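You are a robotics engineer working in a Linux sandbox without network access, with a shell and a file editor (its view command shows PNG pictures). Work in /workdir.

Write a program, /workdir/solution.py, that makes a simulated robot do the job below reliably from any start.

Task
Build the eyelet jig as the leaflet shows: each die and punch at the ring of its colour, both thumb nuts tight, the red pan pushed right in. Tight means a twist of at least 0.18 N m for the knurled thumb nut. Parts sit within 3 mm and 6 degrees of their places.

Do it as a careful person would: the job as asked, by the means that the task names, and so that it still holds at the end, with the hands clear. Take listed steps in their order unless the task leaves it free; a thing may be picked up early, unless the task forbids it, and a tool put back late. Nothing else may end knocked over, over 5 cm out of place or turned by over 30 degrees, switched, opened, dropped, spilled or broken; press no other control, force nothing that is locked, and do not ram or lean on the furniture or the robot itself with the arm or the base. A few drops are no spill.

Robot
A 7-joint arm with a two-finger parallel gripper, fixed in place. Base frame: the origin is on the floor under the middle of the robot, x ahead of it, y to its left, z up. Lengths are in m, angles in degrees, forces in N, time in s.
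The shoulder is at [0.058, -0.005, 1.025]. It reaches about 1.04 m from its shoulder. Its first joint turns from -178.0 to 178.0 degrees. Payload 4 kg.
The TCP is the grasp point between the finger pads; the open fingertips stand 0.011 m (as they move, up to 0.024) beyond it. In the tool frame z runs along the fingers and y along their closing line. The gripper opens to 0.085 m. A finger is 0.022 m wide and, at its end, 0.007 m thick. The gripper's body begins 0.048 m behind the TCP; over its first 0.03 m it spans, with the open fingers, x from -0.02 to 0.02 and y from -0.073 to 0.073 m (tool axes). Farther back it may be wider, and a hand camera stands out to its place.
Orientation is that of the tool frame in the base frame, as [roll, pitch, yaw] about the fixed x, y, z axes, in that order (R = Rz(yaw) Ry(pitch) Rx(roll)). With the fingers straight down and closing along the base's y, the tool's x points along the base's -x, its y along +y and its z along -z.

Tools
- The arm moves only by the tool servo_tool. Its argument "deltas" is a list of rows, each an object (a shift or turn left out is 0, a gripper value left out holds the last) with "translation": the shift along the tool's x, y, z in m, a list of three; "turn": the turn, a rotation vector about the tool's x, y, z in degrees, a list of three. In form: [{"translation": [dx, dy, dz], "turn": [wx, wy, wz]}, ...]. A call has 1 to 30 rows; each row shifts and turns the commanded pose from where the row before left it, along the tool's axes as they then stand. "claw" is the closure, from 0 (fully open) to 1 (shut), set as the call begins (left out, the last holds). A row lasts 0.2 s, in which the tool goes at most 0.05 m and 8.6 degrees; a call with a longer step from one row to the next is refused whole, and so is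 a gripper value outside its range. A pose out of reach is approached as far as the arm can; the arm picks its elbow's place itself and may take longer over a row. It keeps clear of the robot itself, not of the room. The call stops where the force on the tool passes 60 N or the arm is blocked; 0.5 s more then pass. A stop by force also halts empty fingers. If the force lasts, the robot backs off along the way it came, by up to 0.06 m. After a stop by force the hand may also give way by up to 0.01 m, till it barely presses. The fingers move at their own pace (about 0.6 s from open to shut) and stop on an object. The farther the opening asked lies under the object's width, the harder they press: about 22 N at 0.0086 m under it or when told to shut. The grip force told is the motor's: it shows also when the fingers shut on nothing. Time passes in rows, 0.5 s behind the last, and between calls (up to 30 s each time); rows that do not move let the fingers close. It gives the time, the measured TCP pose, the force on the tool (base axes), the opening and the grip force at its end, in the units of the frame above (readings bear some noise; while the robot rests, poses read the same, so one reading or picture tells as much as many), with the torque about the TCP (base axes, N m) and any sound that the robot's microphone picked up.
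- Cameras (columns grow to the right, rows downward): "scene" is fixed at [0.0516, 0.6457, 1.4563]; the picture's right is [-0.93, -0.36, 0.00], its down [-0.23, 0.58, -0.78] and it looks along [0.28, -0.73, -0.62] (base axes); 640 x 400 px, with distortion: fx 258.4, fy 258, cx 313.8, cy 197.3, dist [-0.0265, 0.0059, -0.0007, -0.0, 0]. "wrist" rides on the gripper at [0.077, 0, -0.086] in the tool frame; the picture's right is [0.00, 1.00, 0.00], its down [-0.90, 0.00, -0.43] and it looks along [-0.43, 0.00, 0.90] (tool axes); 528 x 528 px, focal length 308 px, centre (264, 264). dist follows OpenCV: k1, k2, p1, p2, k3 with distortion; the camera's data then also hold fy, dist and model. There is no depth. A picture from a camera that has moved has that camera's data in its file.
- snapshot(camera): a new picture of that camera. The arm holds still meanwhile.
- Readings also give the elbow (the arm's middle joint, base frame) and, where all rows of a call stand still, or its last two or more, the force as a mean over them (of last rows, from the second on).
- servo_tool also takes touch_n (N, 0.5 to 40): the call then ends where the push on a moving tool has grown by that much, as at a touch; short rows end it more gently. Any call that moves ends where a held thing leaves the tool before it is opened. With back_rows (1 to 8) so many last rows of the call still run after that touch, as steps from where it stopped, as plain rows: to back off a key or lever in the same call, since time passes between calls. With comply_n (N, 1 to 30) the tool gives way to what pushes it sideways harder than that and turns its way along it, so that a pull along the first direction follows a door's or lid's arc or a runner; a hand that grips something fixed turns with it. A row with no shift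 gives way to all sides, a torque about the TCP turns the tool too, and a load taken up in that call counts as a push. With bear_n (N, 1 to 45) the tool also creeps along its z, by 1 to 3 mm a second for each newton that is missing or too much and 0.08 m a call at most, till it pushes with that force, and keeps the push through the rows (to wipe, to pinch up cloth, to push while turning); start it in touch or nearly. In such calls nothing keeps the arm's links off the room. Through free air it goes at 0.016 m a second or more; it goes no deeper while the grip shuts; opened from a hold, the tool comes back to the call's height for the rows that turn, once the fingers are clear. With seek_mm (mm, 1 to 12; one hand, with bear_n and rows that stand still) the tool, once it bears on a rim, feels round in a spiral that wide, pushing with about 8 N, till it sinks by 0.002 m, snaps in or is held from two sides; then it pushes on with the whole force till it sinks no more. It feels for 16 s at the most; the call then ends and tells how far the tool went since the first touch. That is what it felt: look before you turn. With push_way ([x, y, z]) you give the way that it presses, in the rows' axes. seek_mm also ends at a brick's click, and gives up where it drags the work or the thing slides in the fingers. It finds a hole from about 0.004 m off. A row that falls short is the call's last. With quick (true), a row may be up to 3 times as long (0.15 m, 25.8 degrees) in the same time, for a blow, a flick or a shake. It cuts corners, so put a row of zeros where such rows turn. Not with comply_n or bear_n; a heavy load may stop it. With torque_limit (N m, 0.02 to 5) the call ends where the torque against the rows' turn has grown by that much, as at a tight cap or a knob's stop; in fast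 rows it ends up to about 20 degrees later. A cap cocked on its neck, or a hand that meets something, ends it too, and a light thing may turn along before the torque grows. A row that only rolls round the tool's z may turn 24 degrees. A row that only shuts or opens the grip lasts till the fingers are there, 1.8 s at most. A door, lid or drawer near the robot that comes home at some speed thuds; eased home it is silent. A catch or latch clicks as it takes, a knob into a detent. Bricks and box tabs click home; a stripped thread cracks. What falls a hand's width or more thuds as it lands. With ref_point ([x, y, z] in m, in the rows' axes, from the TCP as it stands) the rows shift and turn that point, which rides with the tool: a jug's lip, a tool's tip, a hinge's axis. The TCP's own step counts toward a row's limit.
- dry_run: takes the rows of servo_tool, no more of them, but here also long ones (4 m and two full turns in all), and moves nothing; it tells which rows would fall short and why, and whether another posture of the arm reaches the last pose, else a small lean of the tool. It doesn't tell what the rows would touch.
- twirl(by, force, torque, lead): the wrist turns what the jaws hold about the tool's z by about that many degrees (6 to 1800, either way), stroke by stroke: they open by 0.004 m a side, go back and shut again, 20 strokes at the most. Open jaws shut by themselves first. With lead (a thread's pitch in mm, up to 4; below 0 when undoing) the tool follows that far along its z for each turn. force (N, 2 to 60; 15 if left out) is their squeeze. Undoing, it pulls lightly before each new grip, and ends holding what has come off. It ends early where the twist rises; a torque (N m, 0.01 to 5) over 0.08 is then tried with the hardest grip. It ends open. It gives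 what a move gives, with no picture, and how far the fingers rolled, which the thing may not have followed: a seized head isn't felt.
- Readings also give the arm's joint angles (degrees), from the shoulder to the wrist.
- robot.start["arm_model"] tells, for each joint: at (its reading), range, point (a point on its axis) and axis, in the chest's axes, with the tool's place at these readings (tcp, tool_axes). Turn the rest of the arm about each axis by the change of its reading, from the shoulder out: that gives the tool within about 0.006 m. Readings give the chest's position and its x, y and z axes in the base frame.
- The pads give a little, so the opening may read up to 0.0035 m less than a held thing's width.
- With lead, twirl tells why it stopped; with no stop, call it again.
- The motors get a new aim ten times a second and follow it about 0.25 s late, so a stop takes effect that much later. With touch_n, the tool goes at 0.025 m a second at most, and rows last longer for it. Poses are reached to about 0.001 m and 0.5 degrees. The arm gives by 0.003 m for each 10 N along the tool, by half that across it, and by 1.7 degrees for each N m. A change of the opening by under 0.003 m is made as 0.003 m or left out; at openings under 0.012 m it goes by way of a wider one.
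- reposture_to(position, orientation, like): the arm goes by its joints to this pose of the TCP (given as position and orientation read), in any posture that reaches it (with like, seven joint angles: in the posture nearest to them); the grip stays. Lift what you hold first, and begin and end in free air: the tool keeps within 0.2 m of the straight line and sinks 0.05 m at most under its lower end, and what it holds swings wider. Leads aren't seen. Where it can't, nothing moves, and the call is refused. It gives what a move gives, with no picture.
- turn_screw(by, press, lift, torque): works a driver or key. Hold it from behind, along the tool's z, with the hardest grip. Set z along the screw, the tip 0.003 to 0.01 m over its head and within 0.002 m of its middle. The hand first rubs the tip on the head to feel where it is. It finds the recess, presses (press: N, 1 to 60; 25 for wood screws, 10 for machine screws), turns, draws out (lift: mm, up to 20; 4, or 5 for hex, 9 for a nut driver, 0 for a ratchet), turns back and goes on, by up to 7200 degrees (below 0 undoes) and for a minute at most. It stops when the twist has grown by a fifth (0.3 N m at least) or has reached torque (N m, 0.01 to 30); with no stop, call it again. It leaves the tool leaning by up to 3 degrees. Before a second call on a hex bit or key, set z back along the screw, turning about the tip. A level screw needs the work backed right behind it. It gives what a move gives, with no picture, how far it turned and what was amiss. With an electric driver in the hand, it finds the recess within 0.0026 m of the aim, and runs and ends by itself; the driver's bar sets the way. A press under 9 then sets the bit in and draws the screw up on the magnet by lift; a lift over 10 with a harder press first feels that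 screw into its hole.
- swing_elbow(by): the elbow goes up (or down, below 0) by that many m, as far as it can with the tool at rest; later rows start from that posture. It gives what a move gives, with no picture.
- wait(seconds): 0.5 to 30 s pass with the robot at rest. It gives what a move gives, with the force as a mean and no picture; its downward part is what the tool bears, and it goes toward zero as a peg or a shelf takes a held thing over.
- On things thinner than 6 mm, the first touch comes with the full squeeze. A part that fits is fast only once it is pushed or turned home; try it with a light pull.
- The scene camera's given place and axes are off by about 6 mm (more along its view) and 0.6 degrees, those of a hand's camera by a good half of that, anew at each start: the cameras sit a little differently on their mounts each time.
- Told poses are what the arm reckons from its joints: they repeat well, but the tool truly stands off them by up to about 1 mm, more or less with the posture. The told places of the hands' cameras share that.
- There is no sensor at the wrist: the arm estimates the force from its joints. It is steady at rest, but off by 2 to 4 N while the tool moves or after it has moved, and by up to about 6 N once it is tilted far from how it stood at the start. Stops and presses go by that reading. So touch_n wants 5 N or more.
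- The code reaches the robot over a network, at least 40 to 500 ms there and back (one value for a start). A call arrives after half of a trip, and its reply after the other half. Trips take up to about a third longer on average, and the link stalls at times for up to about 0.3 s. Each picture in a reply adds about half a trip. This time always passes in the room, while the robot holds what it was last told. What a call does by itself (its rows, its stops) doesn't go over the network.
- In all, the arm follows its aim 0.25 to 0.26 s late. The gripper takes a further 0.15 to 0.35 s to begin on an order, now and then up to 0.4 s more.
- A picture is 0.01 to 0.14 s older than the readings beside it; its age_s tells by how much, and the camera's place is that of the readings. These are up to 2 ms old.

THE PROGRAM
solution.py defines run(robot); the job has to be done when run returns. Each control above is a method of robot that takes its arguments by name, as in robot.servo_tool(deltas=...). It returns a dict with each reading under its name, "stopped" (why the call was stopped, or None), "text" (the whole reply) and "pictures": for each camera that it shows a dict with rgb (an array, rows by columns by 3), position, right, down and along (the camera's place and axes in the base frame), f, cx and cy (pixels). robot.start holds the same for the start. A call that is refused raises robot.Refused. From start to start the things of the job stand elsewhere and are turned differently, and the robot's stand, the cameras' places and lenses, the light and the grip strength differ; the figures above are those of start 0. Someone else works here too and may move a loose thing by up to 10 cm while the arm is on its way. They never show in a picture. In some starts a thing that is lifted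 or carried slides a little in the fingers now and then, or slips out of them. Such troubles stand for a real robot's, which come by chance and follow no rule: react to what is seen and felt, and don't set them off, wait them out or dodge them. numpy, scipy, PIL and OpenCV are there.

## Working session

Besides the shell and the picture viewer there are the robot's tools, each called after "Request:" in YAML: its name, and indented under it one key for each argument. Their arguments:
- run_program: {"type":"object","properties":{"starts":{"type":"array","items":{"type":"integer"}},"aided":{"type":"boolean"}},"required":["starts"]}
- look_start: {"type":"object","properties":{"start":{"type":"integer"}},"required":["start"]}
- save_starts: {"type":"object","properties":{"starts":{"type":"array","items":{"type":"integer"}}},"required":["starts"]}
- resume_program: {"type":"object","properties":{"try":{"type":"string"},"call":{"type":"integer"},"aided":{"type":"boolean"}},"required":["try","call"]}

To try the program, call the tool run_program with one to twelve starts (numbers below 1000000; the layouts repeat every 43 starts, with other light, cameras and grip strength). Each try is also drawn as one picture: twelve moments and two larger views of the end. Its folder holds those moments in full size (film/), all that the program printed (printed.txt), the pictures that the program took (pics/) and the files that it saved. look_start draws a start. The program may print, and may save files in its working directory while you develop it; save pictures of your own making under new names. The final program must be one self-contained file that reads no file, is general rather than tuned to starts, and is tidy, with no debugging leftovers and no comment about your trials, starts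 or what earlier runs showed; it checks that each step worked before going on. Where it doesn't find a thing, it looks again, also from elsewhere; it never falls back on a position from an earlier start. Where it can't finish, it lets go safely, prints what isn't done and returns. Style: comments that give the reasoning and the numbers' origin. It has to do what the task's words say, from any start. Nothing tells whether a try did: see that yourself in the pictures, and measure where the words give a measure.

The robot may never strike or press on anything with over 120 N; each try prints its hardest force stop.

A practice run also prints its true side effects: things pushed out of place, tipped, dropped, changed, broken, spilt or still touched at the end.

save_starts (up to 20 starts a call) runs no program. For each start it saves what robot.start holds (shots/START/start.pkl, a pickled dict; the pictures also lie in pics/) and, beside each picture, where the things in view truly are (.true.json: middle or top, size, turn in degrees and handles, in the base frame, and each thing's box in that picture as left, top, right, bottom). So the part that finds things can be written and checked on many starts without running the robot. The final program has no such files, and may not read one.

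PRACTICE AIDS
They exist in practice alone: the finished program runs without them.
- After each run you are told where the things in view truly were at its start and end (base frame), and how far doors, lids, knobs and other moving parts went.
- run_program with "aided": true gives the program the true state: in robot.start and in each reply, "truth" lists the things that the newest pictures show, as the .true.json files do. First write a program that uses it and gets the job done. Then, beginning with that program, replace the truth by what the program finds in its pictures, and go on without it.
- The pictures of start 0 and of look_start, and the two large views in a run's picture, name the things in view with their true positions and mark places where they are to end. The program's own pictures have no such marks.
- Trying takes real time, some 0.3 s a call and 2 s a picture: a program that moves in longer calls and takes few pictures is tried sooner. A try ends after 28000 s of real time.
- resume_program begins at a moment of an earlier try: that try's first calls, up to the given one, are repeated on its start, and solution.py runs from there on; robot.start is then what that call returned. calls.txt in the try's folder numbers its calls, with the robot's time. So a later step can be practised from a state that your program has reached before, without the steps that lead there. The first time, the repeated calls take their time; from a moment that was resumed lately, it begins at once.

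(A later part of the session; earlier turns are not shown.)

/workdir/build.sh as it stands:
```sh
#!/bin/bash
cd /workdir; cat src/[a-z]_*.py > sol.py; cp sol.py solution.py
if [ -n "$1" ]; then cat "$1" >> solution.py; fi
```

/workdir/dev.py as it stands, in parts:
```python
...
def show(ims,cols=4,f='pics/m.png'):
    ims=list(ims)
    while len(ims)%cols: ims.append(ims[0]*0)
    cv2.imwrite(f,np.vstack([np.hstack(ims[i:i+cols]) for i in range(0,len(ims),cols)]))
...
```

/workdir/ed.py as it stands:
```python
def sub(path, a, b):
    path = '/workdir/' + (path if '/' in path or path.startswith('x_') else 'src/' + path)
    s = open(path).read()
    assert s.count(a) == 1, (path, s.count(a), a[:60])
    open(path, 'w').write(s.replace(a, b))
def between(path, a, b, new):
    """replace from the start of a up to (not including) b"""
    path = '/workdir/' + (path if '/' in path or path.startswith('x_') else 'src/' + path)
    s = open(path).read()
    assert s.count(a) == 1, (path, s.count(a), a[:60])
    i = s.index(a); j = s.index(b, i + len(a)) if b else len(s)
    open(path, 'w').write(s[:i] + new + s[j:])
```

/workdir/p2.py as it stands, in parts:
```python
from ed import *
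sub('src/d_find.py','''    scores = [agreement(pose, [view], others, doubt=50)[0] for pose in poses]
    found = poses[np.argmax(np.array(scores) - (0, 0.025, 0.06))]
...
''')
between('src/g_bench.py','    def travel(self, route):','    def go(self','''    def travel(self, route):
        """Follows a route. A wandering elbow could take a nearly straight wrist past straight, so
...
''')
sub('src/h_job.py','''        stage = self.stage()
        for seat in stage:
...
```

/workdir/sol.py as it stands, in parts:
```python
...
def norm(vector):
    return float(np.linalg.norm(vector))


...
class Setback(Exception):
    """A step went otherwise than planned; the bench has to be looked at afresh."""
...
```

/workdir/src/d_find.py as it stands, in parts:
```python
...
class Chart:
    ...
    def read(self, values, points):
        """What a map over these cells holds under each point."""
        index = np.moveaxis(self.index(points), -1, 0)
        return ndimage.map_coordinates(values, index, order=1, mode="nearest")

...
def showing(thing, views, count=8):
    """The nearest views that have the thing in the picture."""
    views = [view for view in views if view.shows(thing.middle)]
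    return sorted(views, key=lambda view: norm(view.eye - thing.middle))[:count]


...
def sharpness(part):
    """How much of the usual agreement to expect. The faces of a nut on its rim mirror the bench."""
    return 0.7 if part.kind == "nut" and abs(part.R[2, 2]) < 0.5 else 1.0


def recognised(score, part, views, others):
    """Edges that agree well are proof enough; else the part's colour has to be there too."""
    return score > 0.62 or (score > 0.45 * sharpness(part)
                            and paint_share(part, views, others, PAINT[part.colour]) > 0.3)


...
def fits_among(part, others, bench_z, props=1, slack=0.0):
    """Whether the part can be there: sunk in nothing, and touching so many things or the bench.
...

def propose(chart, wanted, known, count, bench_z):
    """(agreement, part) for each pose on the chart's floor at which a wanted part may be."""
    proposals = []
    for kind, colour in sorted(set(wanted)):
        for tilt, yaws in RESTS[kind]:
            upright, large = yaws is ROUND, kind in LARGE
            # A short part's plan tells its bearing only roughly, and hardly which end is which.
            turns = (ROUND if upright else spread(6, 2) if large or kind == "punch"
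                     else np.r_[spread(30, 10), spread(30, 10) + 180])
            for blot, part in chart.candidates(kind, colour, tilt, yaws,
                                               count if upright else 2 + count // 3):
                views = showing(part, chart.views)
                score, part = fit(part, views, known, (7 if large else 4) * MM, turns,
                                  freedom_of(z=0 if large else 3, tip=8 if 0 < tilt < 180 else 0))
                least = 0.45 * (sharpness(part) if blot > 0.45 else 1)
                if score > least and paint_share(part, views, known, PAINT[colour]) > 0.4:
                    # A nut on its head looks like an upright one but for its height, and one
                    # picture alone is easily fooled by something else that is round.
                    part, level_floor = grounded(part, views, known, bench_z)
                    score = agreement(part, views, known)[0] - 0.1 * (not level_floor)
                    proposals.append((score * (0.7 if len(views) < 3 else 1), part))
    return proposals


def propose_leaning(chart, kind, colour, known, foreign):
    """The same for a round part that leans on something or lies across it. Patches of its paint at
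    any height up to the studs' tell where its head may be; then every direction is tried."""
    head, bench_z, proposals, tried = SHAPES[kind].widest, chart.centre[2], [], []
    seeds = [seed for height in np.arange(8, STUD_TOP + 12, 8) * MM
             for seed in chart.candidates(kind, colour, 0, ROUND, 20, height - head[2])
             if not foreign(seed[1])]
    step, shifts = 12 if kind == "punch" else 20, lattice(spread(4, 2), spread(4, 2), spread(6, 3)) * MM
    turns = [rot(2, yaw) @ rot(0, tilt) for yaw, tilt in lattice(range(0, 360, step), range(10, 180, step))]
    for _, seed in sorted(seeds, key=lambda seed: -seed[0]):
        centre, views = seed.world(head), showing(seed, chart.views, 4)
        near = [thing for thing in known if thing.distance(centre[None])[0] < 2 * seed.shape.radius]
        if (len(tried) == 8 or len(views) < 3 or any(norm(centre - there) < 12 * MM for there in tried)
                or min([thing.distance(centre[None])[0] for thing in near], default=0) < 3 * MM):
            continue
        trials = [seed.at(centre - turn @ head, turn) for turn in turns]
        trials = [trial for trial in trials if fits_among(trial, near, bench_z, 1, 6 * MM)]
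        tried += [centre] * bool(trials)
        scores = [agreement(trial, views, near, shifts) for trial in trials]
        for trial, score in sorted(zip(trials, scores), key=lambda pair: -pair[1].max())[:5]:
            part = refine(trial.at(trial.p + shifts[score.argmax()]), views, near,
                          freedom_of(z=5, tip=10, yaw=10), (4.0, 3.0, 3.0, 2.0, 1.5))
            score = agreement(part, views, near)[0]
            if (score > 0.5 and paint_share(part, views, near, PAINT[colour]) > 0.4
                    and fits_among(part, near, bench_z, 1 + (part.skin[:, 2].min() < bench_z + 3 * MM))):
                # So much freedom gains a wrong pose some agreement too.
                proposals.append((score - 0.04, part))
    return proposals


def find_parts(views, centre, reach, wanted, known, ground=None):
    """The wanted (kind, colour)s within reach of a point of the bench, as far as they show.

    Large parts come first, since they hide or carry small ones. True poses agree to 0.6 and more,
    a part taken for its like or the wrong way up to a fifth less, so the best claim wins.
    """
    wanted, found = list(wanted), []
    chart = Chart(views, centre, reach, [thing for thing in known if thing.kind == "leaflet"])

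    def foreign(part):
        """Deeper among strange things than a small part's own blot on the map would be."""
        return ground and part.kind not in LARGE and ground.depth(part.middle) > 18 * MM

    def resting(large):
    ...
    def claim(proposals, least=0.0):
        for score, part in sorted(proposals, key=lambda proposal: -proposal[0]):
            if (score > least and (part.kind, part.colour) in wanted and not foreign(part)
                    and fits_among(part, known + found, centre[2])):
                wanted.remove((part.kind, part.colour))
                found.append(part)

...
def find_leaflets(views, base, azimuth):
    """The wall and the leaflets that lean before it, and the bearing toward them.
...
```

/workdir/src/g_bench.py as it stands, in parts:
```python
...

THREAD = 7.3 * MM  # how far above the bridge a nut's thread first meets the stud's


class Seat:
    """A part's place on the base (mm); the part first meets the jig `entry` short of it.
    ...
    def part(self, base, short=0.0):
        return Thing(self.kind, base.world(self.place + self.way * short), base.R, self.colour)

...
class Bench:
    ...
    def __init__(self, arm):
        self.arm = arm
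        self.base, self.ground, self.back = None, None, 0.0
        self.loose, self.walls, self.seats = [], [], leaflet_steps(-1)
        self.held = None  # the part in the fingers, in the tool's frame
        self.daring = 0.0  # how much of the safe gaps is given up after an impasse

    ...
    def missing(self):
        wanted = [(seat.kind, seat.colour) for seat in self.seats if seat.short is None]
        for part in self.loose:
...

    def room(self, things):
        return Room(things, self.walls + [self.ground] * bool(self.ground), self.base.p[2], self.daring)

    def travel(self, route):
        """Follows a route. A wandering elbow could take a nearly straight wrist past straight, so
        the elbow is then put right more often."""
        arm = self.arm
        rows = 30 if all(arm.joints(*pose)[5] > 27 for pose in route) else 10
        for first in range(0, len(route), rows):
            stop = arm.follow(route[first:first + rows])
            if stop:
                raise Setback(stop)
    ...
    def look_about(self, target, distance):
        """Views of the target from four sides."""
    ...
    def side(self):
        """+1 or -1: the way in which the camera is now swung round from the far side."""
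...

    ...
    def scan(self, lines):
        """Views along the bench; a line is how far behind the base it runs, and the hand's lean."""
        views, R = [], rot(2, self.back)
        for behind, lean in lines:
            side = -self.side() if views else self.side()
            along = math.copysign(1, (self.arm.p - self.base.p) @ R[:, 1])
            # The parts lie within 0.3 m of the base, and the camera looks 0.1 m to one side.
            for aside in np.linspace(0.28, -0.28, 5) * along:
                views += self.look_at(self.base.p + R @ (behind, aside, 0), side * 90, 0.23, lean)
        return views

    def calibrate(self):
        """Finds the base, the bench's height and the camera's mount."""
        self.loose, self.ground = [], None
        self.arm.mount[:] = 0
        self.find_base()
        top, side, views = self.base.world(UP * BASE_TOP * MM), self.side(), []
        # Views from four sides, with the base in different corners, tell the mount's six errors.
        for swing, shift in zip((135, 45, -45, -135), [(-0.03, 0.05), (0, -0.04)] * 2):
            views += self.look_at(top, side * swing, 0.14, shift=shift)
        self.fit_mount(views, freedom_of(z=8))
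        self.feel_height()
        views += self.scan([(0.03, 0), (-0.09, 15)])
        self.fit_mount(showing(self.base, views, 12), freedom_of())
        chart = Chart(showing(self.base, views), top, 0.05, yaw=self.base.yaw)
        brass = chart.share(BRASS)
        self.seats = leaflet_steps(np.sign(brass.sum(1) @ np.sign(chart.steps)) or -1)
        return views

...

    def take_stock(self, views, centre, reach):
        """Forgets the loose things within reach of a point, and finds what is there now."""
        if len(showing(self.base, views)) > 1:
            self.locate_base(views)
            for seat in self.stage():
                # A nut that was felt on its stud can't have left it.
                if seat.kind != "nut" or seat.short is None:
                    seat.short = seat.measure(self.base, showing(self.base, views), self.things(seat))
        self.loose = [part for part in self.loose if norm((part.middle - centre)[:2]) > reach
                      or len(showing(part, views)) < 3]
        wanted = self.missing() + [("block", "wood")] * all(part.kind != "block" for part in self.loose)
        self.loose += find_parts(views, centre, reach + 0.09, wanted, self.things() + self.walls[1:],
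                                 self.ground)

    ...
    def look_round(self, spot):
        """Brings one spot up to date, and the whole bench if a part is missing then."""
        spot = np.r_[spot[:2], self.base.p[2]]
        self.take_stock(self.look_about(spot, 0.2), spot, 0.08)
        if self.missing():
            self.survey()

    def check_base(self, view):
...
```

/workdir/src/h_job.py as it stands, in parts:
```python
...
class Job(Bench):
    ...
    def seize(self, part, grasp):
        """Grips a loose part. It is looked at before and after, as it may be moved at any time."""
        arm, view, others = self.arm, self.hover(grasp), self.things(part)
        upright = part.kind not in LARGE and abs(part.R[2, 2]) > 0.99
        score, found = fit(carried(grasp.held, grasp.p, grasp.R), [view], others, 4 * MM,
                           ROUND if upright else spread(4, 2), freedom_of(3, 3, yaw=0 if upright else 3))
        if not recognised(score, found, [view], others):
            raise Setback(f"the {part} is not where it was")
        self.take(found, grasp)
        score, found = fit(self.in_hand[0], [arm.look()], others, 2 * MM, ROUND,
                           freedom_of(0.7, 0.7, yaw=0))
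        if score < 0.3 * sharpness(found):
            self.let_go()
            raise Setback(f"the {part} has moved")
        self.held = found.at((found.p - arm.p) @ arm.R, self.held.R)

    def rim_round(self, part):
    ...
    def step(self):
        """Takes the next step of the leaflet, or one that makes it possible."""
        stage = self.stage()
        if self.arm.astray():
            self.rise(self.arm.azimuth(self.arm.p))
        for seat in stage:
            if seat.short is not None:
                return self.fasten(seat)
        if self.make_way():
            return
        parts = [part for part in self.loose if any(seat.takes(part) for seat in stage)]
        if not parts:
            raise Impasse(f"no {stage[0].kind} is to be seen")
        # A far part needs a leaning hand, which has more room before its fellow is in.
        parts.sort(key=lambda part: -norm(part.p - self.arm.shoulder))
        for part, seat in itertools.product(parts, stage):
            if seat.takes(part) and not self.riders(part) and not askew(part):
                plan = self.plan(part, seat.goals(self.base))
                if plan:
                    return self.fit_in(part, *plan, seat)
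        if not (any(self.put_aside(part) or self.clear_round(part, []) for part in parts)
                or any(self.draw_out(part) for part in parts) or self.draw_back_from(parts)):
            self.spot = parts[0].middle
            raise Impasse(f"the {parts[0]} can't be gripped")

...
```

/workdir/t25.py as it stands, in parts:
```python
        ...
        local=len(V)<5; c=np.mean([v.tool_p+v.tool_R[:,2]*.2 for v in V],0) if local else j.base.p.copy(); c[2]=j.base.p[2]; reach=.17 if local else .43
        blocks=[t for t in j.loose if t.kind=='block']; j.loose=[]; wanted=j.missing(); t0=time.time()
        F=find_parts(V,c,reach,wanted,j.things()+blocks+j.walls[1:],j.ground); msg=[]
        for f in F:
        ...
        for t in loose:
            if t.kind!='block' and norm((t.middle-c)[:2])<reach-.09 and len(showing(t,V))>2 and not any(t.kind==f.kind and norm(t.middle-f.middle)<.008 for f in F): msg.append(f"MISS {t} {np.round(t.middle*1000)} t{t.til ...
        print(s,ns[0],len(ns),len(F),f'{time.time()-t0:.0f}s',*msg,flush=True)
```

```bash
cd /workdir; cat > /tmp/e.py <<'EOF'
from ed import *
sub('d_find.py','''                least = 0.45 * (sharpness(part) if blot > 0.45 else 1)
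''','''                # Any straight edge of something grey is half a bridge on its side.
                least = 0.58 if large and tilt else 0.45 * (sharpness(part) if blot > 0.45 else 1)
''')
sub('d_find.py','''def find_parts(views, centre, reach, wanted, known, ground=None):
    """The wanted (kind, colour)s within reach of a point of the bench, as far as they show.

    Large parts come first, since they hide or carry small ones. True poses agree to 0.6 and more,
    a part taken for its like or the wrong way up to a fifth less, so the best claim wins.
    """''','''def find_parts(views, centre, reach, wanted, known, ground=None, credible=lambda part: True):
    """The wanted (kind, colour)s within reach of a point of the bench, as far as they show.

    Large parts come first, since they hide or carry small ones. True poses agree to 0.6 and more,
    a part taken for its like or the wrong way up to a fifth less, so the best claim wins.
    A weaker claim also has to be `credible`.
    """''')
sub('d_find.py','''                    and fits_among(part, known + found, centre[2])):
                wanted''','''                    and (score > 0.6 or credible(part)) and fits_among(part, known + found, centre[2])):
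                wanted''')
sub('d_find.py','''                proposals.append((score - 0.04, part))''','''                proposals.append((worth(score - 0.04, part, views), part))''')
sub('d_find.py','''                    # A nut on its head looks like an upright one but for its height, and one
                    # picture alone is easily fooled by something else that is round.
''','''                    # A nut on its head looks like an upright one but for its height.
''')
sub('d_find.py','''                    proposals.append((score * (0.7 if len(views) < 3 else 1), part))''','''                    proposals.append((worth(score, part, views), part))''')
sub('d_find.py','''def propose(chart,''','''def worth(score, part, views):
    """One or two pictures alone are easily fooled by something else that is round."""
    return score * (1 if len(showing(part, views)) > 2 else 0.7)


def propose(chart,''')
sub('g_bench.py','''        self.daring = 0.0  # how much''','''        self.mirages = []  # parts that were not there when the fingers came
        self.daring = 0.0  # how much''')
sub('g_bench.py','''    def take_stock(self, views, centre, reach):
        """Forgets the loose things within reach of a point, and finds what is there now."""
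''','''    def take_stock(self, views, centre, reach, fewest=3):
        """Forgets the loose things within reach of a point, and finds what is there now. A faint
        part has to show in the `fewest` views, and not where the fingers found nothing twice."""
        def credible(part):
            return len(showing(part, views)) >= fewest and sum(
                norm(part.middle - mirage.middle) < 0.015 for mirage in self.mirages) < 2

''')
sub('g_bench.py','''                                 self.ground)

    def survey(self, views=None):
        """Looks over the whole bench; again, and from elsewhere, while a part is missing."""
        views = views or self.scan([(0.03, 0), (-0.09, 15)])
        for lines in ([], [(0.1, 25), (-0.16, 0)]):
            views += self.scan(lines)
            self.walls, self.back = find_leaflets(views, self.base, self.back)
            self.take_stock(views, self.base.p, 0.34)
''','''                                 self.ground, credible)

    def survey(self, views):
        """Takes stock of the whole bench; with more views, from elsewhere, if a part is missing."""
        for lines, fewest in (((), 3), (OUTER_LINES, 1)):
            views = views + self.scan(lines)
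            self.walls, self.back = find_leaflets(views, self.base, self.back)
            self.take_stock(views, self.base.p, 0.34, fewest)
''')
sub('g_bench.py','''        self.take_stock(self.look_about(spot, 0.2), spot, 0.08)
        if self.missing():
            self.survey()
''','''        views = self.look_about(spot, 0.2)
        self.take_stock(views, spot, 0.08)
        if self.missing():
            self.survey(views + self.scan(LINES))
''')
sub('g_bench.py','''        views += self.scan([(0.03, 0), (-0.09, 15)])
''','''        views += self.scan(LINES)
''')
sub('g_bench.py','''        """Views along the bench; a line is how far behind the base it runs, and the hand's lean."""
''','''        """Views along the bench."""
''')
sub('g_bench.py','''first meets the stud's
''','''first meets the stud's
# Lines along which the bench is scanned: how far behind the base they run, and the hand's lean.
LINES, OUTER_LINES = ((0.03, 0), (-0.09, 15)), ((0.1, 25), (-0.16, 0))
''')
sub('h_job.py','''        if not recognised(score, found, [view], others):
            raise''','''        # The part counts as a mirage till it is in the fingers.
        self.mirages.append(part)
        if not recognised(score, found, [view], others):
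            raise''')
sub('h_job.py','''            raise Setback(f"the {part} has moved")
''','''            raise Setback(f"the {part} has moved")
        self.mirages.pop()
''')
sub('h_job.py','''        if not parts:
            raise''','''        if not parts:
            self.mirages.clear()
            raise''')
EOF
python /tmp/e.py && ./build.sh && python - <<'EOF'
import re
s=open('/workdir/t25.py').read()
s=s.replace("blocks=[t for t in j.loose if t.kind=='block']; j.loose=[]; wanted=j.missing()","blocks=[t for t in j.loose if t.kind=='block' or local and norm((t.middle-c)[:2])>.08]; j.loose=[]; wanted=j.missing()")
s=s.replace("j.walls[1:],j.ground); msg","j.walls[1:],j.ground,lambda p:len(showing(p,V))>2); msg")
s=s.replace("if t.kind!='block' and norm","if t.kind!='block' and not any(norm(t.middle-b.middle)<.008 for b in blocks) and norm")
open('/workdir/t25.py','w').write(s)
EOF
cat dev.py | head -60; ls runs | wc -l; df -h . | tail -1
export OMP_NUM_THREADS=1; (python t8.py 0 12 > /tmp/a.txt 2>&1 &) ; (python t25.py 160 167 168 > /tmp/b.txt 2>&1 &); sleep 500; cat /tmp/a.txt /tmp/b.txt
```

```text
import pickle,numpy as np,cv2,glob,json,os
import sol as S
from sol import *
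np.set_printoptions(precision=2,suppress=True,linewidth=170)
def load(f,mount,width=0.085):
    d=pickle.load(open(f,'rb')); v=View(d['pic'],d['p'],d['R'],d.get('width',width),mount); v.truth=d.get('truth'); v.name=f; return v
def overlay(v,things,X=None,half=60,out=390,others=()):
    if X is None: c=v.centre; half=264
    else: c=v.project(np.array(X))
    s=out/(2*half); M=np.array([[s,0,out/2-c[0]*s],[0,s,out/2-c[1]*s]])
    im=cv2.warpAffine((v.rgb*(0.6+0.4*v.clear[...,None])).astype('u1')[:,:,::-1],M,(out,out),flags=cv2.INTER_CUBIC)
    im=(255*(im/255.)**0.75).astype('u1')
    for t in things:
        p,n=v.outline(t,list(things)+list(others))
        if len(p):
            for u in v.project(t.world(p))@M[:,:2].T+M[:,2]: cv2.circle(im,tuple(np.round(u*16).astype(int)),14 if s>1.5 else 8,(255,0,255),-1,cv2.LINE_AA,4)
    return im
def show(ims,cols=4,f='pics/m.png'):
    ims=list(ims)
    while len(ims)%cols: ims.append(ims[0]*0)
    cv2.imwrite(f,np.vstack([np.hstack(ims[i:i+cols]) for i in range(0,len(ims),cols)]))
KINDS={'eyelet jig base':('base','blue'),'slug pan':('pan','red'),'brass die':('die','brass'),'black die':('die','black'),'brass punch':('punch','brass'),'black punch':('punch','black'),
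       'guide bridge':('bridge','steel'),'spacer tube':('spacer','steel'),'knurled thumb nut':('nut','steel'),'punch block':('block','wood')}
def from_truth(t):
    k,c=KINDS[t['name']]; R=rot(2,t['yaw'])@rot(0,t['tilt']); th=Thing(k,[0,0,0],R,c)
    return th.at(np.array(t['centre'])-R@th.shape.middle)
def dataset():
    return sorted(glob.glob('runs/01[12]_start*'),key=lambda s:int(s.split('start')[1]))
def truth_of(D):
    T={}
    for f in sorted(glob.glob(D+'/*.pkl')):
        for t in pickle.load(open(f,'rb'))['truth']: T[(t['name'],tuple(t['centre']))]=t
    return list(T.values())
def scene(D,pat='[CSW]*'):
    m=np.load(D+'/mount.npy'); mount=m[:6].copy(); T=truth_of(D)
    th=[from_truth(t) for t in T if t['name'] in KINDS]; th=[t.at(t.p+[0,0,m[6]-.74]) for t in th]
    return [load(f,mount) for f in sorted(glob.glob(D+'/'+pat+'.pkl'))],th,m[6],T
def layout_truth(s):
    T={}
    for k in (s,s+43):
        for c in('scene','wrist'):
            f=f'shots/{k}/pics/000_{c}.true.json'
            if os.path.exists(f):
                for t in json.load(open(f))['things']: T[(t['name'],tuple(t['centre']))]=t
    for D in dataset():
        if int(D.split('start')[1])%43==s:
            for t in truth_of(D): T[(t['name'],tuple(t['centre']))]=t
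    return list(T.values())
PAL={GREEN:(70,130,70),BLUE:(220,120,30),RED:(40,40,230),WOOD:(70,140,200),BRASS:(0,240,255),GREY:(170,170,170),BROWN:(70,80,110)}
def flagim(f):
    im=np.zeros(f.shape+(3,),'u1')
    for k,c in PAL.items(): im[f&k>0]=c
    im[f&DARK>0]=(60,0,60)
    return im
def meta(D): return pickle.load(open(D+'/meta.pk','rb'))
def view_of(D,n,M=None):
    m=[x for x in (M or meta(D)) if x['fn']=='look' and x['n']==n][0]; pic=dict(m['pic']); pic['rgb']=cv2.imread(f'{D}/v{n:03d}.png')[:,:,::-1].copy()
    v=View(pic,m['p'],m['R'],m['width'],m['mount']); v.truth=m['truth']; return v
def T_(t): return Thing(t[0],t[1],t[2],t[3]) if t[0] in SHAPES else None
def rundir(s): return sorted(glob.glob(f'runs/*_start{s}'))[-1] if '_' not in str(s) else 'runs/'+s
100
/dev/vda        252G  8.1G   74G  10% /
start43 11 back -0.2 leaf [ 0.61 -7.69  2.29  9.31] bri92 pan83 blo82 spa87 spa86 die84 die81 pun81 nut76 nut75 pun72 27
start45 11 back 0.7 leaf [ -1.45 -11.11   1.01   8.89] bri93 pan85 blo74 die84 spa83 pun81 spa80 nut78 pun77 nut76 die74 28
start47 11 back 0.0 leaf [ 0.05 -5.73 -0.01  5.27] bri93 pan84 blo80 spa83 die82 die82 pun81 nut78 spa76 pun71 nut77 24
start48 11 back 0.8 leaf [-1.49 -6.49 -0.08  4.51] bri93 pan87 blo78 pun87 spa83 die83 spa83 nut79 nut78 pun71 die71 26
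start55 11 back -0.4 leaf [-3.34 -5.23 -0.21  5.76] bri94 pan84 blo76 spa86 die83 spa81 pun80 pun79 nut78 nut74 die64 29
start56 11 back -0.3 leaf [-1.29 -4.61  0.68  9.38] bri89 pan84 blo81 pun83 spa83 nut79 die78 spa77 nut77 pun78 die65 25
start64 11 back -0.3 leaf [-4.05 -4.06 -1.7   6.93] bri92 pan85 blo73 die84 pun79 spa79 nut77 spa76 nut76 pun75 die56 38
start67 11 back 1.5 leaf [-3.04 -3.48  0.47  1.51] bri92 pan82 blo82 die85 spa84 spa83 pun83 die79 nut77 nut76 pun65 25
start68 11 back 0.3 leaf [-2.67 -3.83  2.47  7.14] bri92 pan85 blo77 die82 pun80 pun79 spa76 nut73 die71 nut71 spa70 28
start69 11 back 0.3 leaf [ 1.08 -9.14 -1.06  4.86] bri94 pan83 blo76 die87 die84 pun83 spa82 spa81 pun80 nut75 nut75 26
start71 11 back -1.7 leaf [ -3.9  -10.95   1.8   15.01] bri93 pan85 blo79 spa81 die79 spa78 pun75 nut75 nut74 pun73 die53 34
start79 11 back 45.4 leaf [ 0.27 -7.11 -2.92  9.88] bri83 pan82 blo80 pun82 die80 nut78 nut78 spa76 spa74 pun74 die62 29
160 18 4 2 50s PHANTOM bridge [407.  87. 764.] t0 a0.48 n4
160 24 4 4 56s PHANTOM brass die [562. 166. 786.] t43 a0.54 n3 PHANTOM nut [567. 132. 780.] t0 a0.48 n3 PHANTOM nut [558. 136. 788.] t84 a0.31 n3
160 31 4 2 57s PHANTOM black die [509. 360. 747.] t66 a0.60 n4
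160 48 4 4 55s PHANTOM bridge [406.  94. 764.] t0 a0.59 n3 PHANTOM brass die [561. 169. 787.] t43 a0.51 n3 PHANTOM black die [566. 131. 786.] t66 a0.40 n3
160 65 4 2 42s PHANTOM black punch [621. 308. 786.] t0 a0.46 n3
160 71 4 3 34s PHANTOM black punch [618. 306. 786.] t0 a0.49 n3 PHANTOM nut [554. 252. 777.] t95 a0.32 n4
160 79 4 2 29s PHANTOM black punch [618. 308. 785.] t0 a0.61 n3
160 85 4 1 59s
160 108 4 2 33s WRONG t0 nut [558.   9. 751.] t180 a0.49 n4 PHANTOM nut [557. 243. 765.] t97 a0.46 n4
160 172 4 2 3s
160 178 4 1 37s
```

```bash
cd /workdir; pkill -f t25.py; cat x_debug.py x_drop.py > /tmp/xx.py; ./build.sh /tmp/xx.py; python -c "import solution"
```

```text
(no output)
```

Request:
run_program:
  starts: [164,165,166,169,170,171,172,173,174,175]
  aided: true

```text
start 164: the program ran to its end; ended at 1113 s after 462 calls; force stops 0; side effects: none; picture: runs/027_start164/film.png
truly, at the start (base frame, m): eyelet jig base middle [0.71, 0.05, 0.787], turned -90.0 degrees; slug pan middle [0.568, 0.038, 0.747], turned -80.0 degrees; brass die middle [0.739, 0.164, 0.75], turned -180.0 degrees; brass punch middle [0.794, 0.239, 0.773], turned 118.0 degrees; black die middle [0.639, 0.281, 0.75], turned 0.0 degrees; black punch middle [0.791, 0.17, 0.773], turned 22.0 degrees; guide bridge middle [0.645, -0.149, 0.748], turned -62.0 degrees; spacer tube middle [0.805, -0.197, 0.755], turned 87.0 degrees; spacer tube middle [0.559, -0.024, 0.755], turned 169.0 degrees; knurled thumb nut middle [0.792, -0.07, 0.747], turned -84.0 degrees; knurled thumb nut middle [0.731, -0.195, 0.747], turned 90.0 degrees
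truly, at the end (base frame, m): eyelet jig base middle [0.71, 0.05, 0.787], turned -90.0 degrees; slug pan middle [0.704, 0.051, 0.753], turned -90.0 degrees; brass die middle [0.722, 0.069, 0.775], turned 166.0 degrees; brass punch middle [0.723, 0.068, 0.819], turned 81.0 degrees; black die middle [0.722, 0.03, 0.775], turned -45.0 degrees; black punch middle [0.723, 0.03, 0.819], turned -23.0 degrees; guide bridge middle [0.722, 0.049, 0.814], turned -90.0 degrees; spacer tube middle [0.723, 0.116, 0.791], turned 108.0 degrees; spacer tube middle [0.722, -0.016, 0.791], turned -176.0 degrees; knurled thumb nut middle [0.722, 0.116, 0.829], turned -102.0 degrees; knurled thumb nut middle [0.722, -0.016, 0.829], turned 157.0 degrees; eyelet jig leaflet middle [0.906, 0.05, 0.88], turned -90.0 degrees; punch block middle [0.722, 0.225, 0.752], turned -90.0 degrees; tension disc middle [0.651, -0.28, 0.761], turned 90.0 degrees; tension disc middle [0.599, -0.28, 0.761], turned 90.0 degrees; disc peg board middle [0.677, -0.305, 0.753], turned -90.0 degrees
Setback: the black die is not where it was
drop brass die
drop nut
drop nut
drop brass punch
The jig is built.
cpu 102 t 1113.2 looks 92 done 10

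start 165: the program ran to its end; ended at 1839 s after 789 calls; force stops 0; side effects: none; picture: runs/027_start165/film.png
truly, at the start (base frame, m): eyelet jig base middle [0.325, 0.467, 0.787], turned -45.0 degrees; slug pan middle [0.172, 0.434, 0.747], turned 174.0 degrees; brass die middle [0.134, 0.529, 0.75], turned 101.0 degrees; brass punch middle [0.213, 0.687, 0.773], turned -61.0 degrees; black die middle [0.128, 0.625, 0.75], turned -156.0 degrees; black punch middle [0.28, 0.592, 0.773], turned -166.0 degrees; guide bridge middle [0.385, 0.325, 0.748], turned 57.0 degrees; spacer tube middle [0.538, 0.334, 0.755], turned 28.0 degrees; spacer tube middle [0.4, 0.505, 0.755], turned 152.0 degrees; knurled thumb nut middle [0.504, 0.276, 0.747], turned 43.0 degrees; knurled thumb nut middle [0.439, 0.271, 0.747], turned -70.0 degrees; red collar template middle [-0.093, 0.583, 0.752], turned -20.0 degrees; large pocket template middle [-0.037, 0.641, 0.752], turned 55.0 degrees
truly, at the end (base frame, m): eyelet jig base middle [0.325, 0.466, 0.787], turned -45.0 degrees; slug pan middle [0.32, 0.461, 0.753], turned -45.0 degrees; brass die middle [0.32, 0.489, 0.775], turned 112.0 degrees; brass punch middle [0.213, 0.687, 0.773], turned -61.0 degrees; black die middle [0.347, 0.462, 0.775], turned -157.0 degrees; black punch middle [0.28, 0.592, 0.773], turned -166.0 degrees; guide bridge middle [0.334, 0.476, 0.814], turned -45.0 degrees; knurled thumb nut middle [0.381, 0.428, 0.829], turned 169.0 degrees; knurled thumb nut middle [0.287, 0.522, 0.829], turned -15.0 degrees; eyelet jig leaflet middle [0.459, 0.602, 0.88], turned -45.0 degrees; tension disc middle [0.554, 0.228, 0.761], turned 135.0 degrees; tension disc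 middle [0.59, 0.265, 0.761], turned 135.0 degrees; punch block middle [0.192, 0.611, 0.752], turned -42.0 degrees; tension disc middle [0.517, 0.192, 0.761], turned 135.0 degrees; tension disc middle [0.48, 0.155, 0.761], turned 135.0 degrees; disc peg board middle [0.553, 0.192, 0.753], turned -45.0 degrees
drop black die
drop brass die
drop bridge
Setback: the bridge has shifted in the fingers
drop nut
drop nut
Setback: there is no clear way
Setback: there is no clear way
Setback: there is no clear way
Setback: there is no clear way
Setback: there is no clear way
Setback: there is no clear way
Setback: there is no clear way
Setback: there is no clear way
Setback: there is no clear way
Setback: there is no clear way
Setback: there is no clear way
Setback: there is no clear way
Setback: there is no clear way
Setback: there is no clear way
Setback: there is no clear way
Setback: there is no clear way
Not done: brass punch, black punch
cpu 237 t 1838.7 looks 140 done 8

start 166: the program ran to its end; ended at 1143 s after 464 calls; force stops 0; side effects: none; picture: runs/027_start166/film.png
truly, at the start (base frame, m): eyelet jig base middle [0.56, 0.05, 0.787], turned -90.0 degrees; slug pan middle [0.43, 0.085, 0.747], turned -175.0 degrees; brass die middle [0.48, 0.181, 0.75], turned -54.0 degrees; brass punch middle [0.679, 0.242, 0.773], turned -54.0 degrees; black die middle [0.473, 0.26, 0.75], turned -165.0 degrees; black punch middle [0.594, 0.195, 0.778], turned -93.0 degrees; guide bridge middle [0.472, -0.16, 0.748], turned -108.0 degrees; spacer tube middle [0.545, -0.127, 0.755], turned 136.0 degrees; spacer tube middle [0.469, -0.021, 0.755], turned 32.0 degrees; knurled thumb nut middle [0.607, -0.114, 0.747], turned 56.0 degrees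; knurled thumb nut middle [0.596, -0.224, 0.747], turned -20.0 degrees; punch block middle [0.569, 0.221, 0.752], turned -93.0 degrees; eyelet jig leaflet middle [0.734, -0.027, 0.88], turned -91.0 degrees; small pocket template middle [0.507, 0.43, 0.752], turned -165.0 degrees; large pocket template middle [0.427, 0.43, 0.752], turned 10.0 degrees; cuff template middle [0.587, 0.43, 0.752], turned -82.0 degrees
truly, at the end (base frame, m): eyelet jig base middle [0.56, 0.05, 0.787], turned -90.0 degrees; slug pan middle [0.555, 0.05, 0.753], turned -90.0 degrees; brass die middle [0.572, 0.069, 0.775], turned -83.0 degrees; brass punch middle [0.572, 0.069, 0.819], turned -69.0 degrees; black die middle [0.572, 0.031, 0.775], turned 164.0 degrees; black punch middle [0.572, 0.031, 0.819], turned -155.0 degrees; guide bridge middle [0.572, 0.05, 0.814], turned -90.0 degrees; spacer tube middle [0.573, 0.116, 0.791], turned 166.0 degrees; spacer tube middle [0.572, -0.016, 0.791], turned 31.0 degrees; knurled thumb nut middle [0.572, 0.116, 0.829], turned 51.0 degrees; knurled thumb nut middle [0.572, -0.016, 0.829], turned -13.0 degrees; eyelet jig leaflet middle [0.734, -0.027, 0.88], turned -91.0 degrees; punch block middle [0.569, 0.221, 0.752], turned -93.0 degrees; tension disc middle [0.501, -0.28, 0.761], turned 90.0 degrees; tension disc middle [0.553, -0.28, 0.761], turned 90.0 degrees; tension disc middle [0.449, -0.28, 0.761], turned 90.0 degrees
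Setback: the fingers missed the brass die
drop nut
drop black punch
The jig is built.
cpu 75 t 1142.9 looks 83 done 10

start 169: the program ran to its end; ended at 1270 s after 611 calls; force stops 0; side effects: none; picture: runs/027_start169/film.png
truly, at the start (base frame, m): eyelet jig base middle [0.68, 0.116, 0.787], turned -91.0 degrees; slug pan middle [0.552, 0.134, 0.747], turned -144.0 degrees; brass die middle [0.548, 0.184, 0.75], turned 72.0 degrees; brass punch middle [0.694, 0.333, 0.773], turned -170.0 degrees; black die middle [0.623, 0.343, 0.75], turned -64.0 degrees; black punch middle [0.699, 0.248, 0.778], turned -88.0 degrees; guide bridge middle [0.519, -0.112, 0.748], turned 71.0 degrees; spacer tube middle [0.835, -0.179, 0.755], turned 81.0 degrees; spacer tube middle [0.776, -0.143, 0.755], turned -126.0 degrees; knurled thumb nut middle [0.526, 0.025, 0.747], turned -25.0 degrees; knurled thumb nut middle [0.673, -0.049, 0.747], turned -42.0 degrees; tension disc middle [0.549, -0.23, 0.761], turned 90.0 degrees; punch block middle [0.672, 0.272, 0.752], turned -88.0 degrees; tension disc middle [0.601, -0.23, 0.761], turned 90.0 degrees; eyelet jig leaflet middle [0.839, 0.104, 0.88], turned -90.0 degrees
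truly, at the end (base frame, m): eyelet jig base middle [0.68, 0.116, 0.787], turned -91.0 degrees; slug pan middle [0.675, 0.116, 0.753], turned -91.0 degrees; brass die middle [0.692, 0.135, 0.775], turned 11.0 degrees; brass punch middle [0.694, 0.333, 0.773], turned -170.0 degrees; black die middle [0.692, 0.097, 0.775], turned 8.0 degrees; black punch middle [0.565, 0.252, 0.773], turned -88.0 degrees; guide bridge middle [0.692, 0.116, 0.814], turned 89.0 degrees; spacer tube middle [0.693, 0.182, 0.791], turned 146.0 degrees; spacer tube middle [0.691, 0.05, 0.791], turned -102.0 degrees; knurled thumb nut middle [0.693, 0.182, 0.829], turned -2.0 degrees; knurled thumb nut middle [0.687, 0.157, 0.788], turned 170.0 degrees; eyelet jig leaflet middle [0.839, 0.104, 0.88], turned -90.0 degrees; punch block middle [0.672, 0.272, 0.752], turned -88.0 degrees; small pocket template middle [0.607, 0.48, 0.752], turned -165.0 degrees; cuff template middle [0.687, 0.48, 0.752], turned -82.0 degrees; large pocket template middle [0.527, 0.48, 0.752], turned 10.0 degrees
drop black die
Setback: stopped in row 10: the held thing left the tool
Setback: stopped in row 20: the held thing left the tool
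drop bridge
drop nut
Setback: the nut can't be gripped
Setback: the nut can't be gripped
Setback: the nut can't be gripped
Setback: the nut can't be gripped
Not done: steel nut, brass punch, black punch
cpu 206 t 1270.2 looks 125 done 7

start 170: the program ran to its end; ended at 2270 s after 850 calls; force stops 0; side effects: none; picture: runs/027_start170/film.png
truly, at the start (base frame, m): eyelet jig base middle [0.71, 0.05, 0.787], turned -90.0 degrees; slug pan middle [0.581, 0.145, 0.747], turned -114.0 degrees; brass die middle [0.661, 0.185, 0.75], turned 118.0 degrees; brass punch middle [0.734, 0.301, 0.773], turned -39.0 degrees; black die middle [0.616, 0.226, 0.75], turned 92.0 degrees; black punch middle [0.795, 0.192, 0.773], turned -162.0 degrees; guide bridge middle [0.583, -0.17, 0.748], turned -49.0 degrees; spacer tube middle [0.558, -0.054, 0.755], turned 113.0 degrees; spacer tube middle [0.589, 0.052, 0.755], turned 56.0 degrees; knurled thumb nut middle [0.602, -0.006, 0.747], turned 95.0 degrees; knurled thumb nut middle [0.776, -0.144, 0.747], turned -151.0 degrees; tension disc middle [0.599, -0.28, 0.761], turned 90.0 degrees; tension disc middle [0.599, -0.33, 0.758], turned 90.0 degrees; tension disc middle [0.651, -0.28, 0.761], turned 90.0 degrees; tension disc middle [0.651, -0.33, 0.758], turned 90.0 degrees; disc peg board middle [0.677, -0.305, 0.753], turned -90.0 degrees
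truly, at the end (base frame, m): eyelet jig base middle [0.71, 0.05, 0.787], turned -90.0 degrees; slug pan middle [0.705, 0.051, 0.753], turned -90.0 degrees; brass die middle [0.723, 0.07, 0.775], turned -39.0 degrees; brass punch middle [0.723, 0.069, 0.819], turned -78.0 degrees; black die middle [0.723, 0.031, 0.775], turned 76.0 degrees; black punch middle [0.723, 0.032, 0.819], turned -162.0 degrees; guide bridge middle [0.723, 0.05, 0.814], turned -90.0 degrees; spacer tube middle [0.723, -0.016, 0.791], turned 128.0 degrees; spacer tube middle [0.723, 0.116, 0.791], turned 55.0 degrees; knurled thumb nut middle [0.722, -0.016, 0.829], turned 81.0 degrees; knurled thumb nut middle [0.723, 0.116, 0.829], turned 169.0 degrees; eyelet jig leaflet middle [0.906, 0.05, 0.88], turned -90.0 degrees; punch block middle [0.722, 0.225, 0.752], turned -90.0 degrees; tension disc middle [0.651, -0.28, 0.761], turned 90.0 degrees; tension disc middle [0.703, -0.28, 0.761], turned 90.0 degrees; tension disc middle [0.599, -0.28, 0.761], turned 90.0 degrees
Setback: the fingers missed the pan
drop brass die
Setback: no die is to be seen
Setback: no die is to be seen
Setback: the brass die is not where it was
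Setback: no die is to be seen
Setback: the brass die does not go in
drop brass punch
The jig is built.
cpu 491 t 2269.1 looks 225 done 10

start 171: the program ran to its end; ended at 1580 s after 622 calls; force stops 0; side effects: none; picture: runs/027_start171/film.png
truly, at the start (base frame, m): eyelet jig base middle [0.66, 0.2, 0.787], turned -90.0 degrees; slug pan middle [0.538, 0.337, 0.747], turned 167.0 degrees; brass die middle [0.626, 0.329, 0.763], turned -89.0 degrees; brass punch middle [0.709, 0.433, 0.773], turned 63.0 degrees; black die middle [0.598, 0.434, 0.75], turned -57.0 degrees; black punch middle [0.678, 0.33, 0.778], turned -89.0 degrees; guide bridge middle [0.518, 0.109, 0.748], turned 110.0 degrees; spacer tube middle [0.741, 0.371, 0.755], turned -99.0 degrees; spacer tube middle [0.628, -0.007, 0.755], turned -129.0 degrees; knurled thumb nut middle [0.707, 0.005, 0.747], turned 162.0 degrees; knurled thumb nut middle [0.565, -0.032, 0.747], turned -65.0 degrees; punch block middle [0.651, 0.354, 0.752], turned -89.0 degrees; red collar template middle [0.446, 0.579, 0.752], turned -65.0 degrees; large pocket template middle [0.527, 0.58, 0.752], turned 10.0 degrees; small pocket template middle [0.607, 0.58, 0.752], turned -165.0 degrees
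truly, at the end (base frame, m): eyelet jig base middle [0.66, 0.2, 0.787], turned -90.0 degrees; slug pan middle [0.654, 0.201, 0.753], turned -90.0 degrees; brass die middle [0.672, 0.219, 0.775], turned -132.0 degrees; brass punch middle [0.673, 0.219, 0.819], turned 18.0 degrees; black die middle [0.672, 0.181, 0.775], turned 2.0 degrees; black punch middle [0.672, 0.181, 0.819], turned -104.0 degrees; guide bridge middle [0.672, 0.201, 0.814], turned 90.0 degrees; spacer tube middle [0.672, 0.266, 0.791], turned -111.0 degrees; spacer tube middle [0.672, 0.135, 0.791], turned -114.0 degrees; knurled thumb nut middle [0.672, 0.266, 0.829], turned 155.0 degrees; knurled thumb nut middle [0.672, 0.134, 0.829], turned -73.0 degrees; eyelet jig leaflet middle [0.859, 0.198, 0.88], turned -90.0 degrees; punch block middle [0.652, 0.354, 0.752], turned -89.0 degrees; tension disc middle [0.601, -0.13, 0.761], turned 90.0 degrees; tension disc middle [0.653, -0.13, 0.761], turned 90.0 degrees; tension disc middle [0.549, -0.13, 0.761], turned 90.0 degrees
drop black die
drop brass die
Setback: the black die has turned in the fingers
Setback: the black die can't be gripped
Setback: stopped in row 1: the held thing left the tool
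Setback: stopped in row 4: the held thing left the tool
drop spacer
drop nut
The jig is built.
cpu 252 t 1580.1 looks 127 done 10

start 172: the program ran to its end; ended at 1309 s after 605 calls; force stops 0; side effects: none; picture: runs/027_start172/film.png
truly, at the start (base frame, m): eyelet jig base middle [0.746, 0.187, 0.787], turned 96.0 degrees; slug pan middle [0.614, 0.288, 0.747], turned 6.0 degrees; brass die middle [0.689, 0.312, 0.75], turned 2.0 degrees; brass punch middle [0.774, 0.428, 0.778], turned -90.0 degrees; black die middle [0.609, 0.378, 0.75], turned -79.0 degrees; black punch middle [0.753, 0.349, 0.773], turned 171.0 degrees; guide bridge middle [0.579, 0.06, 0.748], turned 141.0 degrees; spacer tube middle [0.639, 0.21, 0.755], turned 133.0 degrees; spacer tube middle [0.692, 0.056, 0.755], turned 166.0 degrees; knurled thumb nut middle [0.741, -0.003, 0.747], turned 2.0 degrees; knurled thumb nut middle [0.625, -0.065, 0.747], turned 160.0 degrees; red collar template middle [0.497, 0.579, 0.752], turned -65.0 degrees
truly, at the end (base frame, m): eyelet jig base middle [0.645, 0.151, 0.787], turned 105.0 degrees; slug pan middle [0.652, 0.152, 0.753], turned 105.0 degrees; brass die middle [0.639, 0.129, 0.775], turned -12.0 degrees; brass punch middle [0.638, 0.129, 0.819], turned -82.0 degrees; black die middle [0.629, 0.165, 0.775], turned -93.0 degrees; black punch middle [0.628, 0.166, 0.819], turned 156.0 degrees; guide bridge middle [0.634, 0.147, 0.814], turned 105.0 degrees; spacer tube middle [0.616, 0.211, 0.791], turned 145.0 degrees; spacer tube middle [0.651, 0.084, 0.791], turned -170.0 degrees; knurled thumb nut middle [0.651, 0.084, 0.829], turned -39.0 degrees; knurled thumb nut middle [0.616, 0.211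, 0.829], turned 165.0 degrees; tension disc middle [0.599, -0.13, 0.761], turned 90.0 degrees; eyelet jig leaflet middle [0.906, 0.2, 0.88], turned -90.0 degrees; tension disc middle [0.599, -0.18, 0.758], turned 90.0 degrees; disc peg board middle [0.677, -0.155, 0.753], turned -90.0 degrees; tension disc middle [0.755, -0.13, 0.761], turned 90.0 degrees
drop pan
drop spacer
drop spacer
drop brass punch
The jig is built.
cpu 112 t 1309.3 looks 113 done 10

start 173: the program ran to its end; ended at 1693 s after 685 calls; force stops 0; side effects: none; picture: runs/027_start173/film.png
truly, at the start (base frame, m): eyelet jig base middle [0.56, 0.2, 0.787], turned -90.0 degrees; slug pan middle [0.442, 0.29, 0.747], turned -92.0 degrees; brass die middle [0.472, 0.368, 0.75], turned 153.0 degrees; brass punch middle [0.641, 0.399, 0.773], turned 116.0 degrees; black die middle [0.548, 0.451, 0.75], turned -109.0 degrees; black punch middle [0.598, 0.35, 0.778], turned -90.0 degrees; guide bridge middle [0.55, -0.051, 0.748], turned 179.0 degrees; spacer tube middle [0.481, 0.197, 0.755], turned -123.0 degrees; spacer tube middle [0.428, 0.168, 0.755], turned 93.0 degrees; knurled thumb nut middle [0.609, 0.036, 0.747], turned 28.0 degrees; knurled thumb nut middle [0.538, 0.031, 0.747], turned 108.0 degrees; punch block middle [0.572, 0.375, 0.752], turned -90.0 degrees; eyelet jig leaflet middle [0.756, 0.2, 0.88], turned -90.0 degrees
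truly, at the end (base frame, m): eyelet jig base middle [0.56, 0.2, 0.787], turned -90.0 degrees; slug pan middle [0.554, 0.199, 0.753], turned -90.0 degrees; brass die middle [0.572, 0.219, 0.775], turned 168.0 degrees; brass punch middle [0.572, 0.219, 0.819], turned 131.0 degrees; black die middle [0.572, 0.181, 0.775], turned 105.0 degrees; black punch middle [0.572, 0.181, 0.819], turned -105.0 degrees; guide bridge middle [0.572, 0.2, 0.814], turned -90.0 degrees; spacer tube middle [0.572, 0.266, 0.791], turned -78.0 degrees; spacer tube middle [0.571, 0.134, 0.791], turned -167.0 degrees; knurled thumb nut middle [0.572, 0.134, 0.829], turned -175.0 degrees; knurled thumb nut middle [0.572, 0.266, 0.829], turned 99.0 degrees; eyelet jig leaflet middle [0.756, 0.2, 0.88], turned -90.0 degrees; punch block middle [0.572, 0.375, 0.752], turned -90.0 degrees; tension disc middle [0.501, -0.13, 0.761], turned 90.0 degrees; tension disc middle [0.553, -0.13, 0.761], turned 90.0 degrees; tension disc middle [0.449, -0.13, 0.761], turned 90.0 degrees
drop pan
drop black die
drop spacer
drop nut
drop black punch
The jig is built.
cpu 125 t 1692.0 looks 128 done 10

start 174: the program ran to its end; ended at 990 s after 467 calls; force stops 0; side effects: none; picture: runs/027_start174/film.png
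truly, at the start (base frame, m): eyelet jig base middle [0.631, 0.069, 0.787], turned -81.0 degrees; slug pan middle [0.513, 0.133, 0.747], turned -177.0 degrees; brass die middle [0.618, 0.199, 0.763], turned -81.0 degrees; brass punch middle [0.662, 0.257, 0.778], turned -81.0 degrees; black die middle [0.57, 0.337, 0.75], turned 133.0 degrees; black punch middle [0.669, 0.207, 0.778], turned -81.0 degrees; guide bridge middle [0.519, -0.074, 0.748], turned -94.0 degrees; spacer tube middle [0.573, -0.073, 0.755], turned 22.0 degrees; spacer tube middle [0.486, 0.041, 0.755], turned -88.0 degrees; knurled thumb nut middle [0.642, -0.112, 0.747], turned 42.0 degrees; knurled thumb nut middle [0.582, -0.127, 0.747], turned -26.0 degrees; red collar template middle [0.447, 0.479, 0.752], turned -65.0 degrees; large pocket template middle [0.527, 0.48, 0.752], turned 10.0 degrees
truly, at the end (base frame, m): eyelet jig base middle [0.631, 0.069, 0.787], turned -81.0 degrees; slug pan middle [0.626, 0.068, 0.753], turned -81.0 degrees; brass die middle [0.64, 0.09, 0.775], turned -88.0 degrees; brass punch middle [0.661, 0.257, 0.778], turned -81.0 degrees; black die middle [0.646, 0.053, 0.775], turned -136.0 degrees; black punch middle [0.669, 0.207, 0.778], turned -81.0 degrees; guide bridge middle [0.639, 0.07, 0.835], turned -84.0 degrees; spacer tube middle [0.633, 0.136, 0.791], turned 43.0 degrees; spacer tube middle [0.652, 0.006, 0.791], turned -95.0 degrees; knurled thumb nut middle [0.642, -0.112, 0.747], turned 42.0 degrees; knurled thumb nut middle [0.582, -0.127, 0.747], turned -26.0 degrees; tension disc middle [0.549, -0.23, 0.761], turned 90.0 degrees; tension disc middle [0.549, -0.28, 0.758], turned 90.0 degrees; tension disc middle [0.601, -0.23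, 0.761], turned 90.0 degrees; tension disc middle [0.601, -0.28, 0.758], turned 90.0 degrees; tension disc middle [0.653, -0.23, 0.761], turned 90.0 degrees
drop black die
drop bridge
Setback: no bridge is to be seen
Setback: no bridge is to be seen
Setback: no bridge is to be seen
Setback: no bridge is to be seen
Not done: steel bridge, steel nut, steel nut, brass punch, black punch
cpu 317 t 989.6 looks 149 done 5

start 175: the program ran to its end; ended at 1457 s after 596 calls; force stops 0; side effects: none; picture: runs/027_start175/film.png
truly, at the start (base frame, m): eyelet jig base middle [0.66, 0.1, 0.787], turned -90.0 degrees; slug pan middle [0.531, 0.12, 0.747], turned -21.0 degrees; brass die middle [0.58, 0.242, 0.75], turned -40.0 degrees; brass punch middle [0.692, 0.311, 0.778], turned -92.0 degrees; black die middle [0.608, 0.309, 0.75], turned -126.0 degrees; black punch middle [0.743, 0.154, 0.773], turned 29.0 degrees; guide bridge middle [0.561, -0.053, 0.748], turned -78.0 degrees; spacer tube middle [0.457, -0.003, 0.755], turned 161.0 degrees; spacer tube middle [0.713, -0.062, 0.755], turned 75.0 degrees; knurled thumb nut middle [0.739, 0.037, 0.747], turned -90.0 degrees; knurled thumb nut middle [0.671, -0.101, 0.747], turned -79.0 degrees; tension disc middle [0.549, -0.23, 0.761], turned 90.0 degrees; tension disc middle [0.549, -0.28, 0.758], turned 90.0 degrees; tension disc middle [0.601, -0.23, 0.761], turned 90.0 degrees; tension disc middle [0.601, -0.28, 0.758], turned 90.0 degrees; disc peg board middle [0.627, -0.255, 0.753], turned -90.0 degrees
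truly, at the end (base frame, m): eyelet jig base middle [0.66, 0.1, 0.787], turned -90.0 degrees; slug pan middle [0.654, 0.1, 0.753], turned -90.0 degrees; brass die middle [0.672, 0.119, 0.775], turned -57.0 degrees; brass punch middle [0.672, 0.119, 0.819], turned -51.0 degrees; black die middle [0.672, 0.081, 0.775], turned 18.0 degrees; black punch middle [0.672, 0.081, 0.819], turned 30.0 degrees; guide bridge middle [0.671, 0.1, 0.814], turned -90.0 degrees; spacer tube middle [0.672, 0.034, 0.791], turned -105.0 degrees; spacer tube middle [0.672, 0.166, 0.791], turned 89.0 degrees; knurled thumb nut middle [0.672, 0.166, 0.829], turned -129.0 degrees; knurled thumb nut middle [0.672, 0.034, 0.829], turned -90.0 degrees; eyelet jig leaflet middle [0.856, 0.1, 0.88], turned -90.0 degrees; punch block middle [0.666, 0.287, 0.752], turned -91.0 degrees; tension disc middle [0.601, -0.23, 0.761], turned 90.0 degrees; tension disc middle [0.653, -0.23, 0.761], turned 90.0 degrees; tension disc middle [0.549, -0.23, 0.761], turned 90.0 degrees
drop pan
drop black die
Setback: the die is not in its seat
drop spacer
drop brass punch
The jig is built.
cpu 111 t 1456.2 looks 113 done 10
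```

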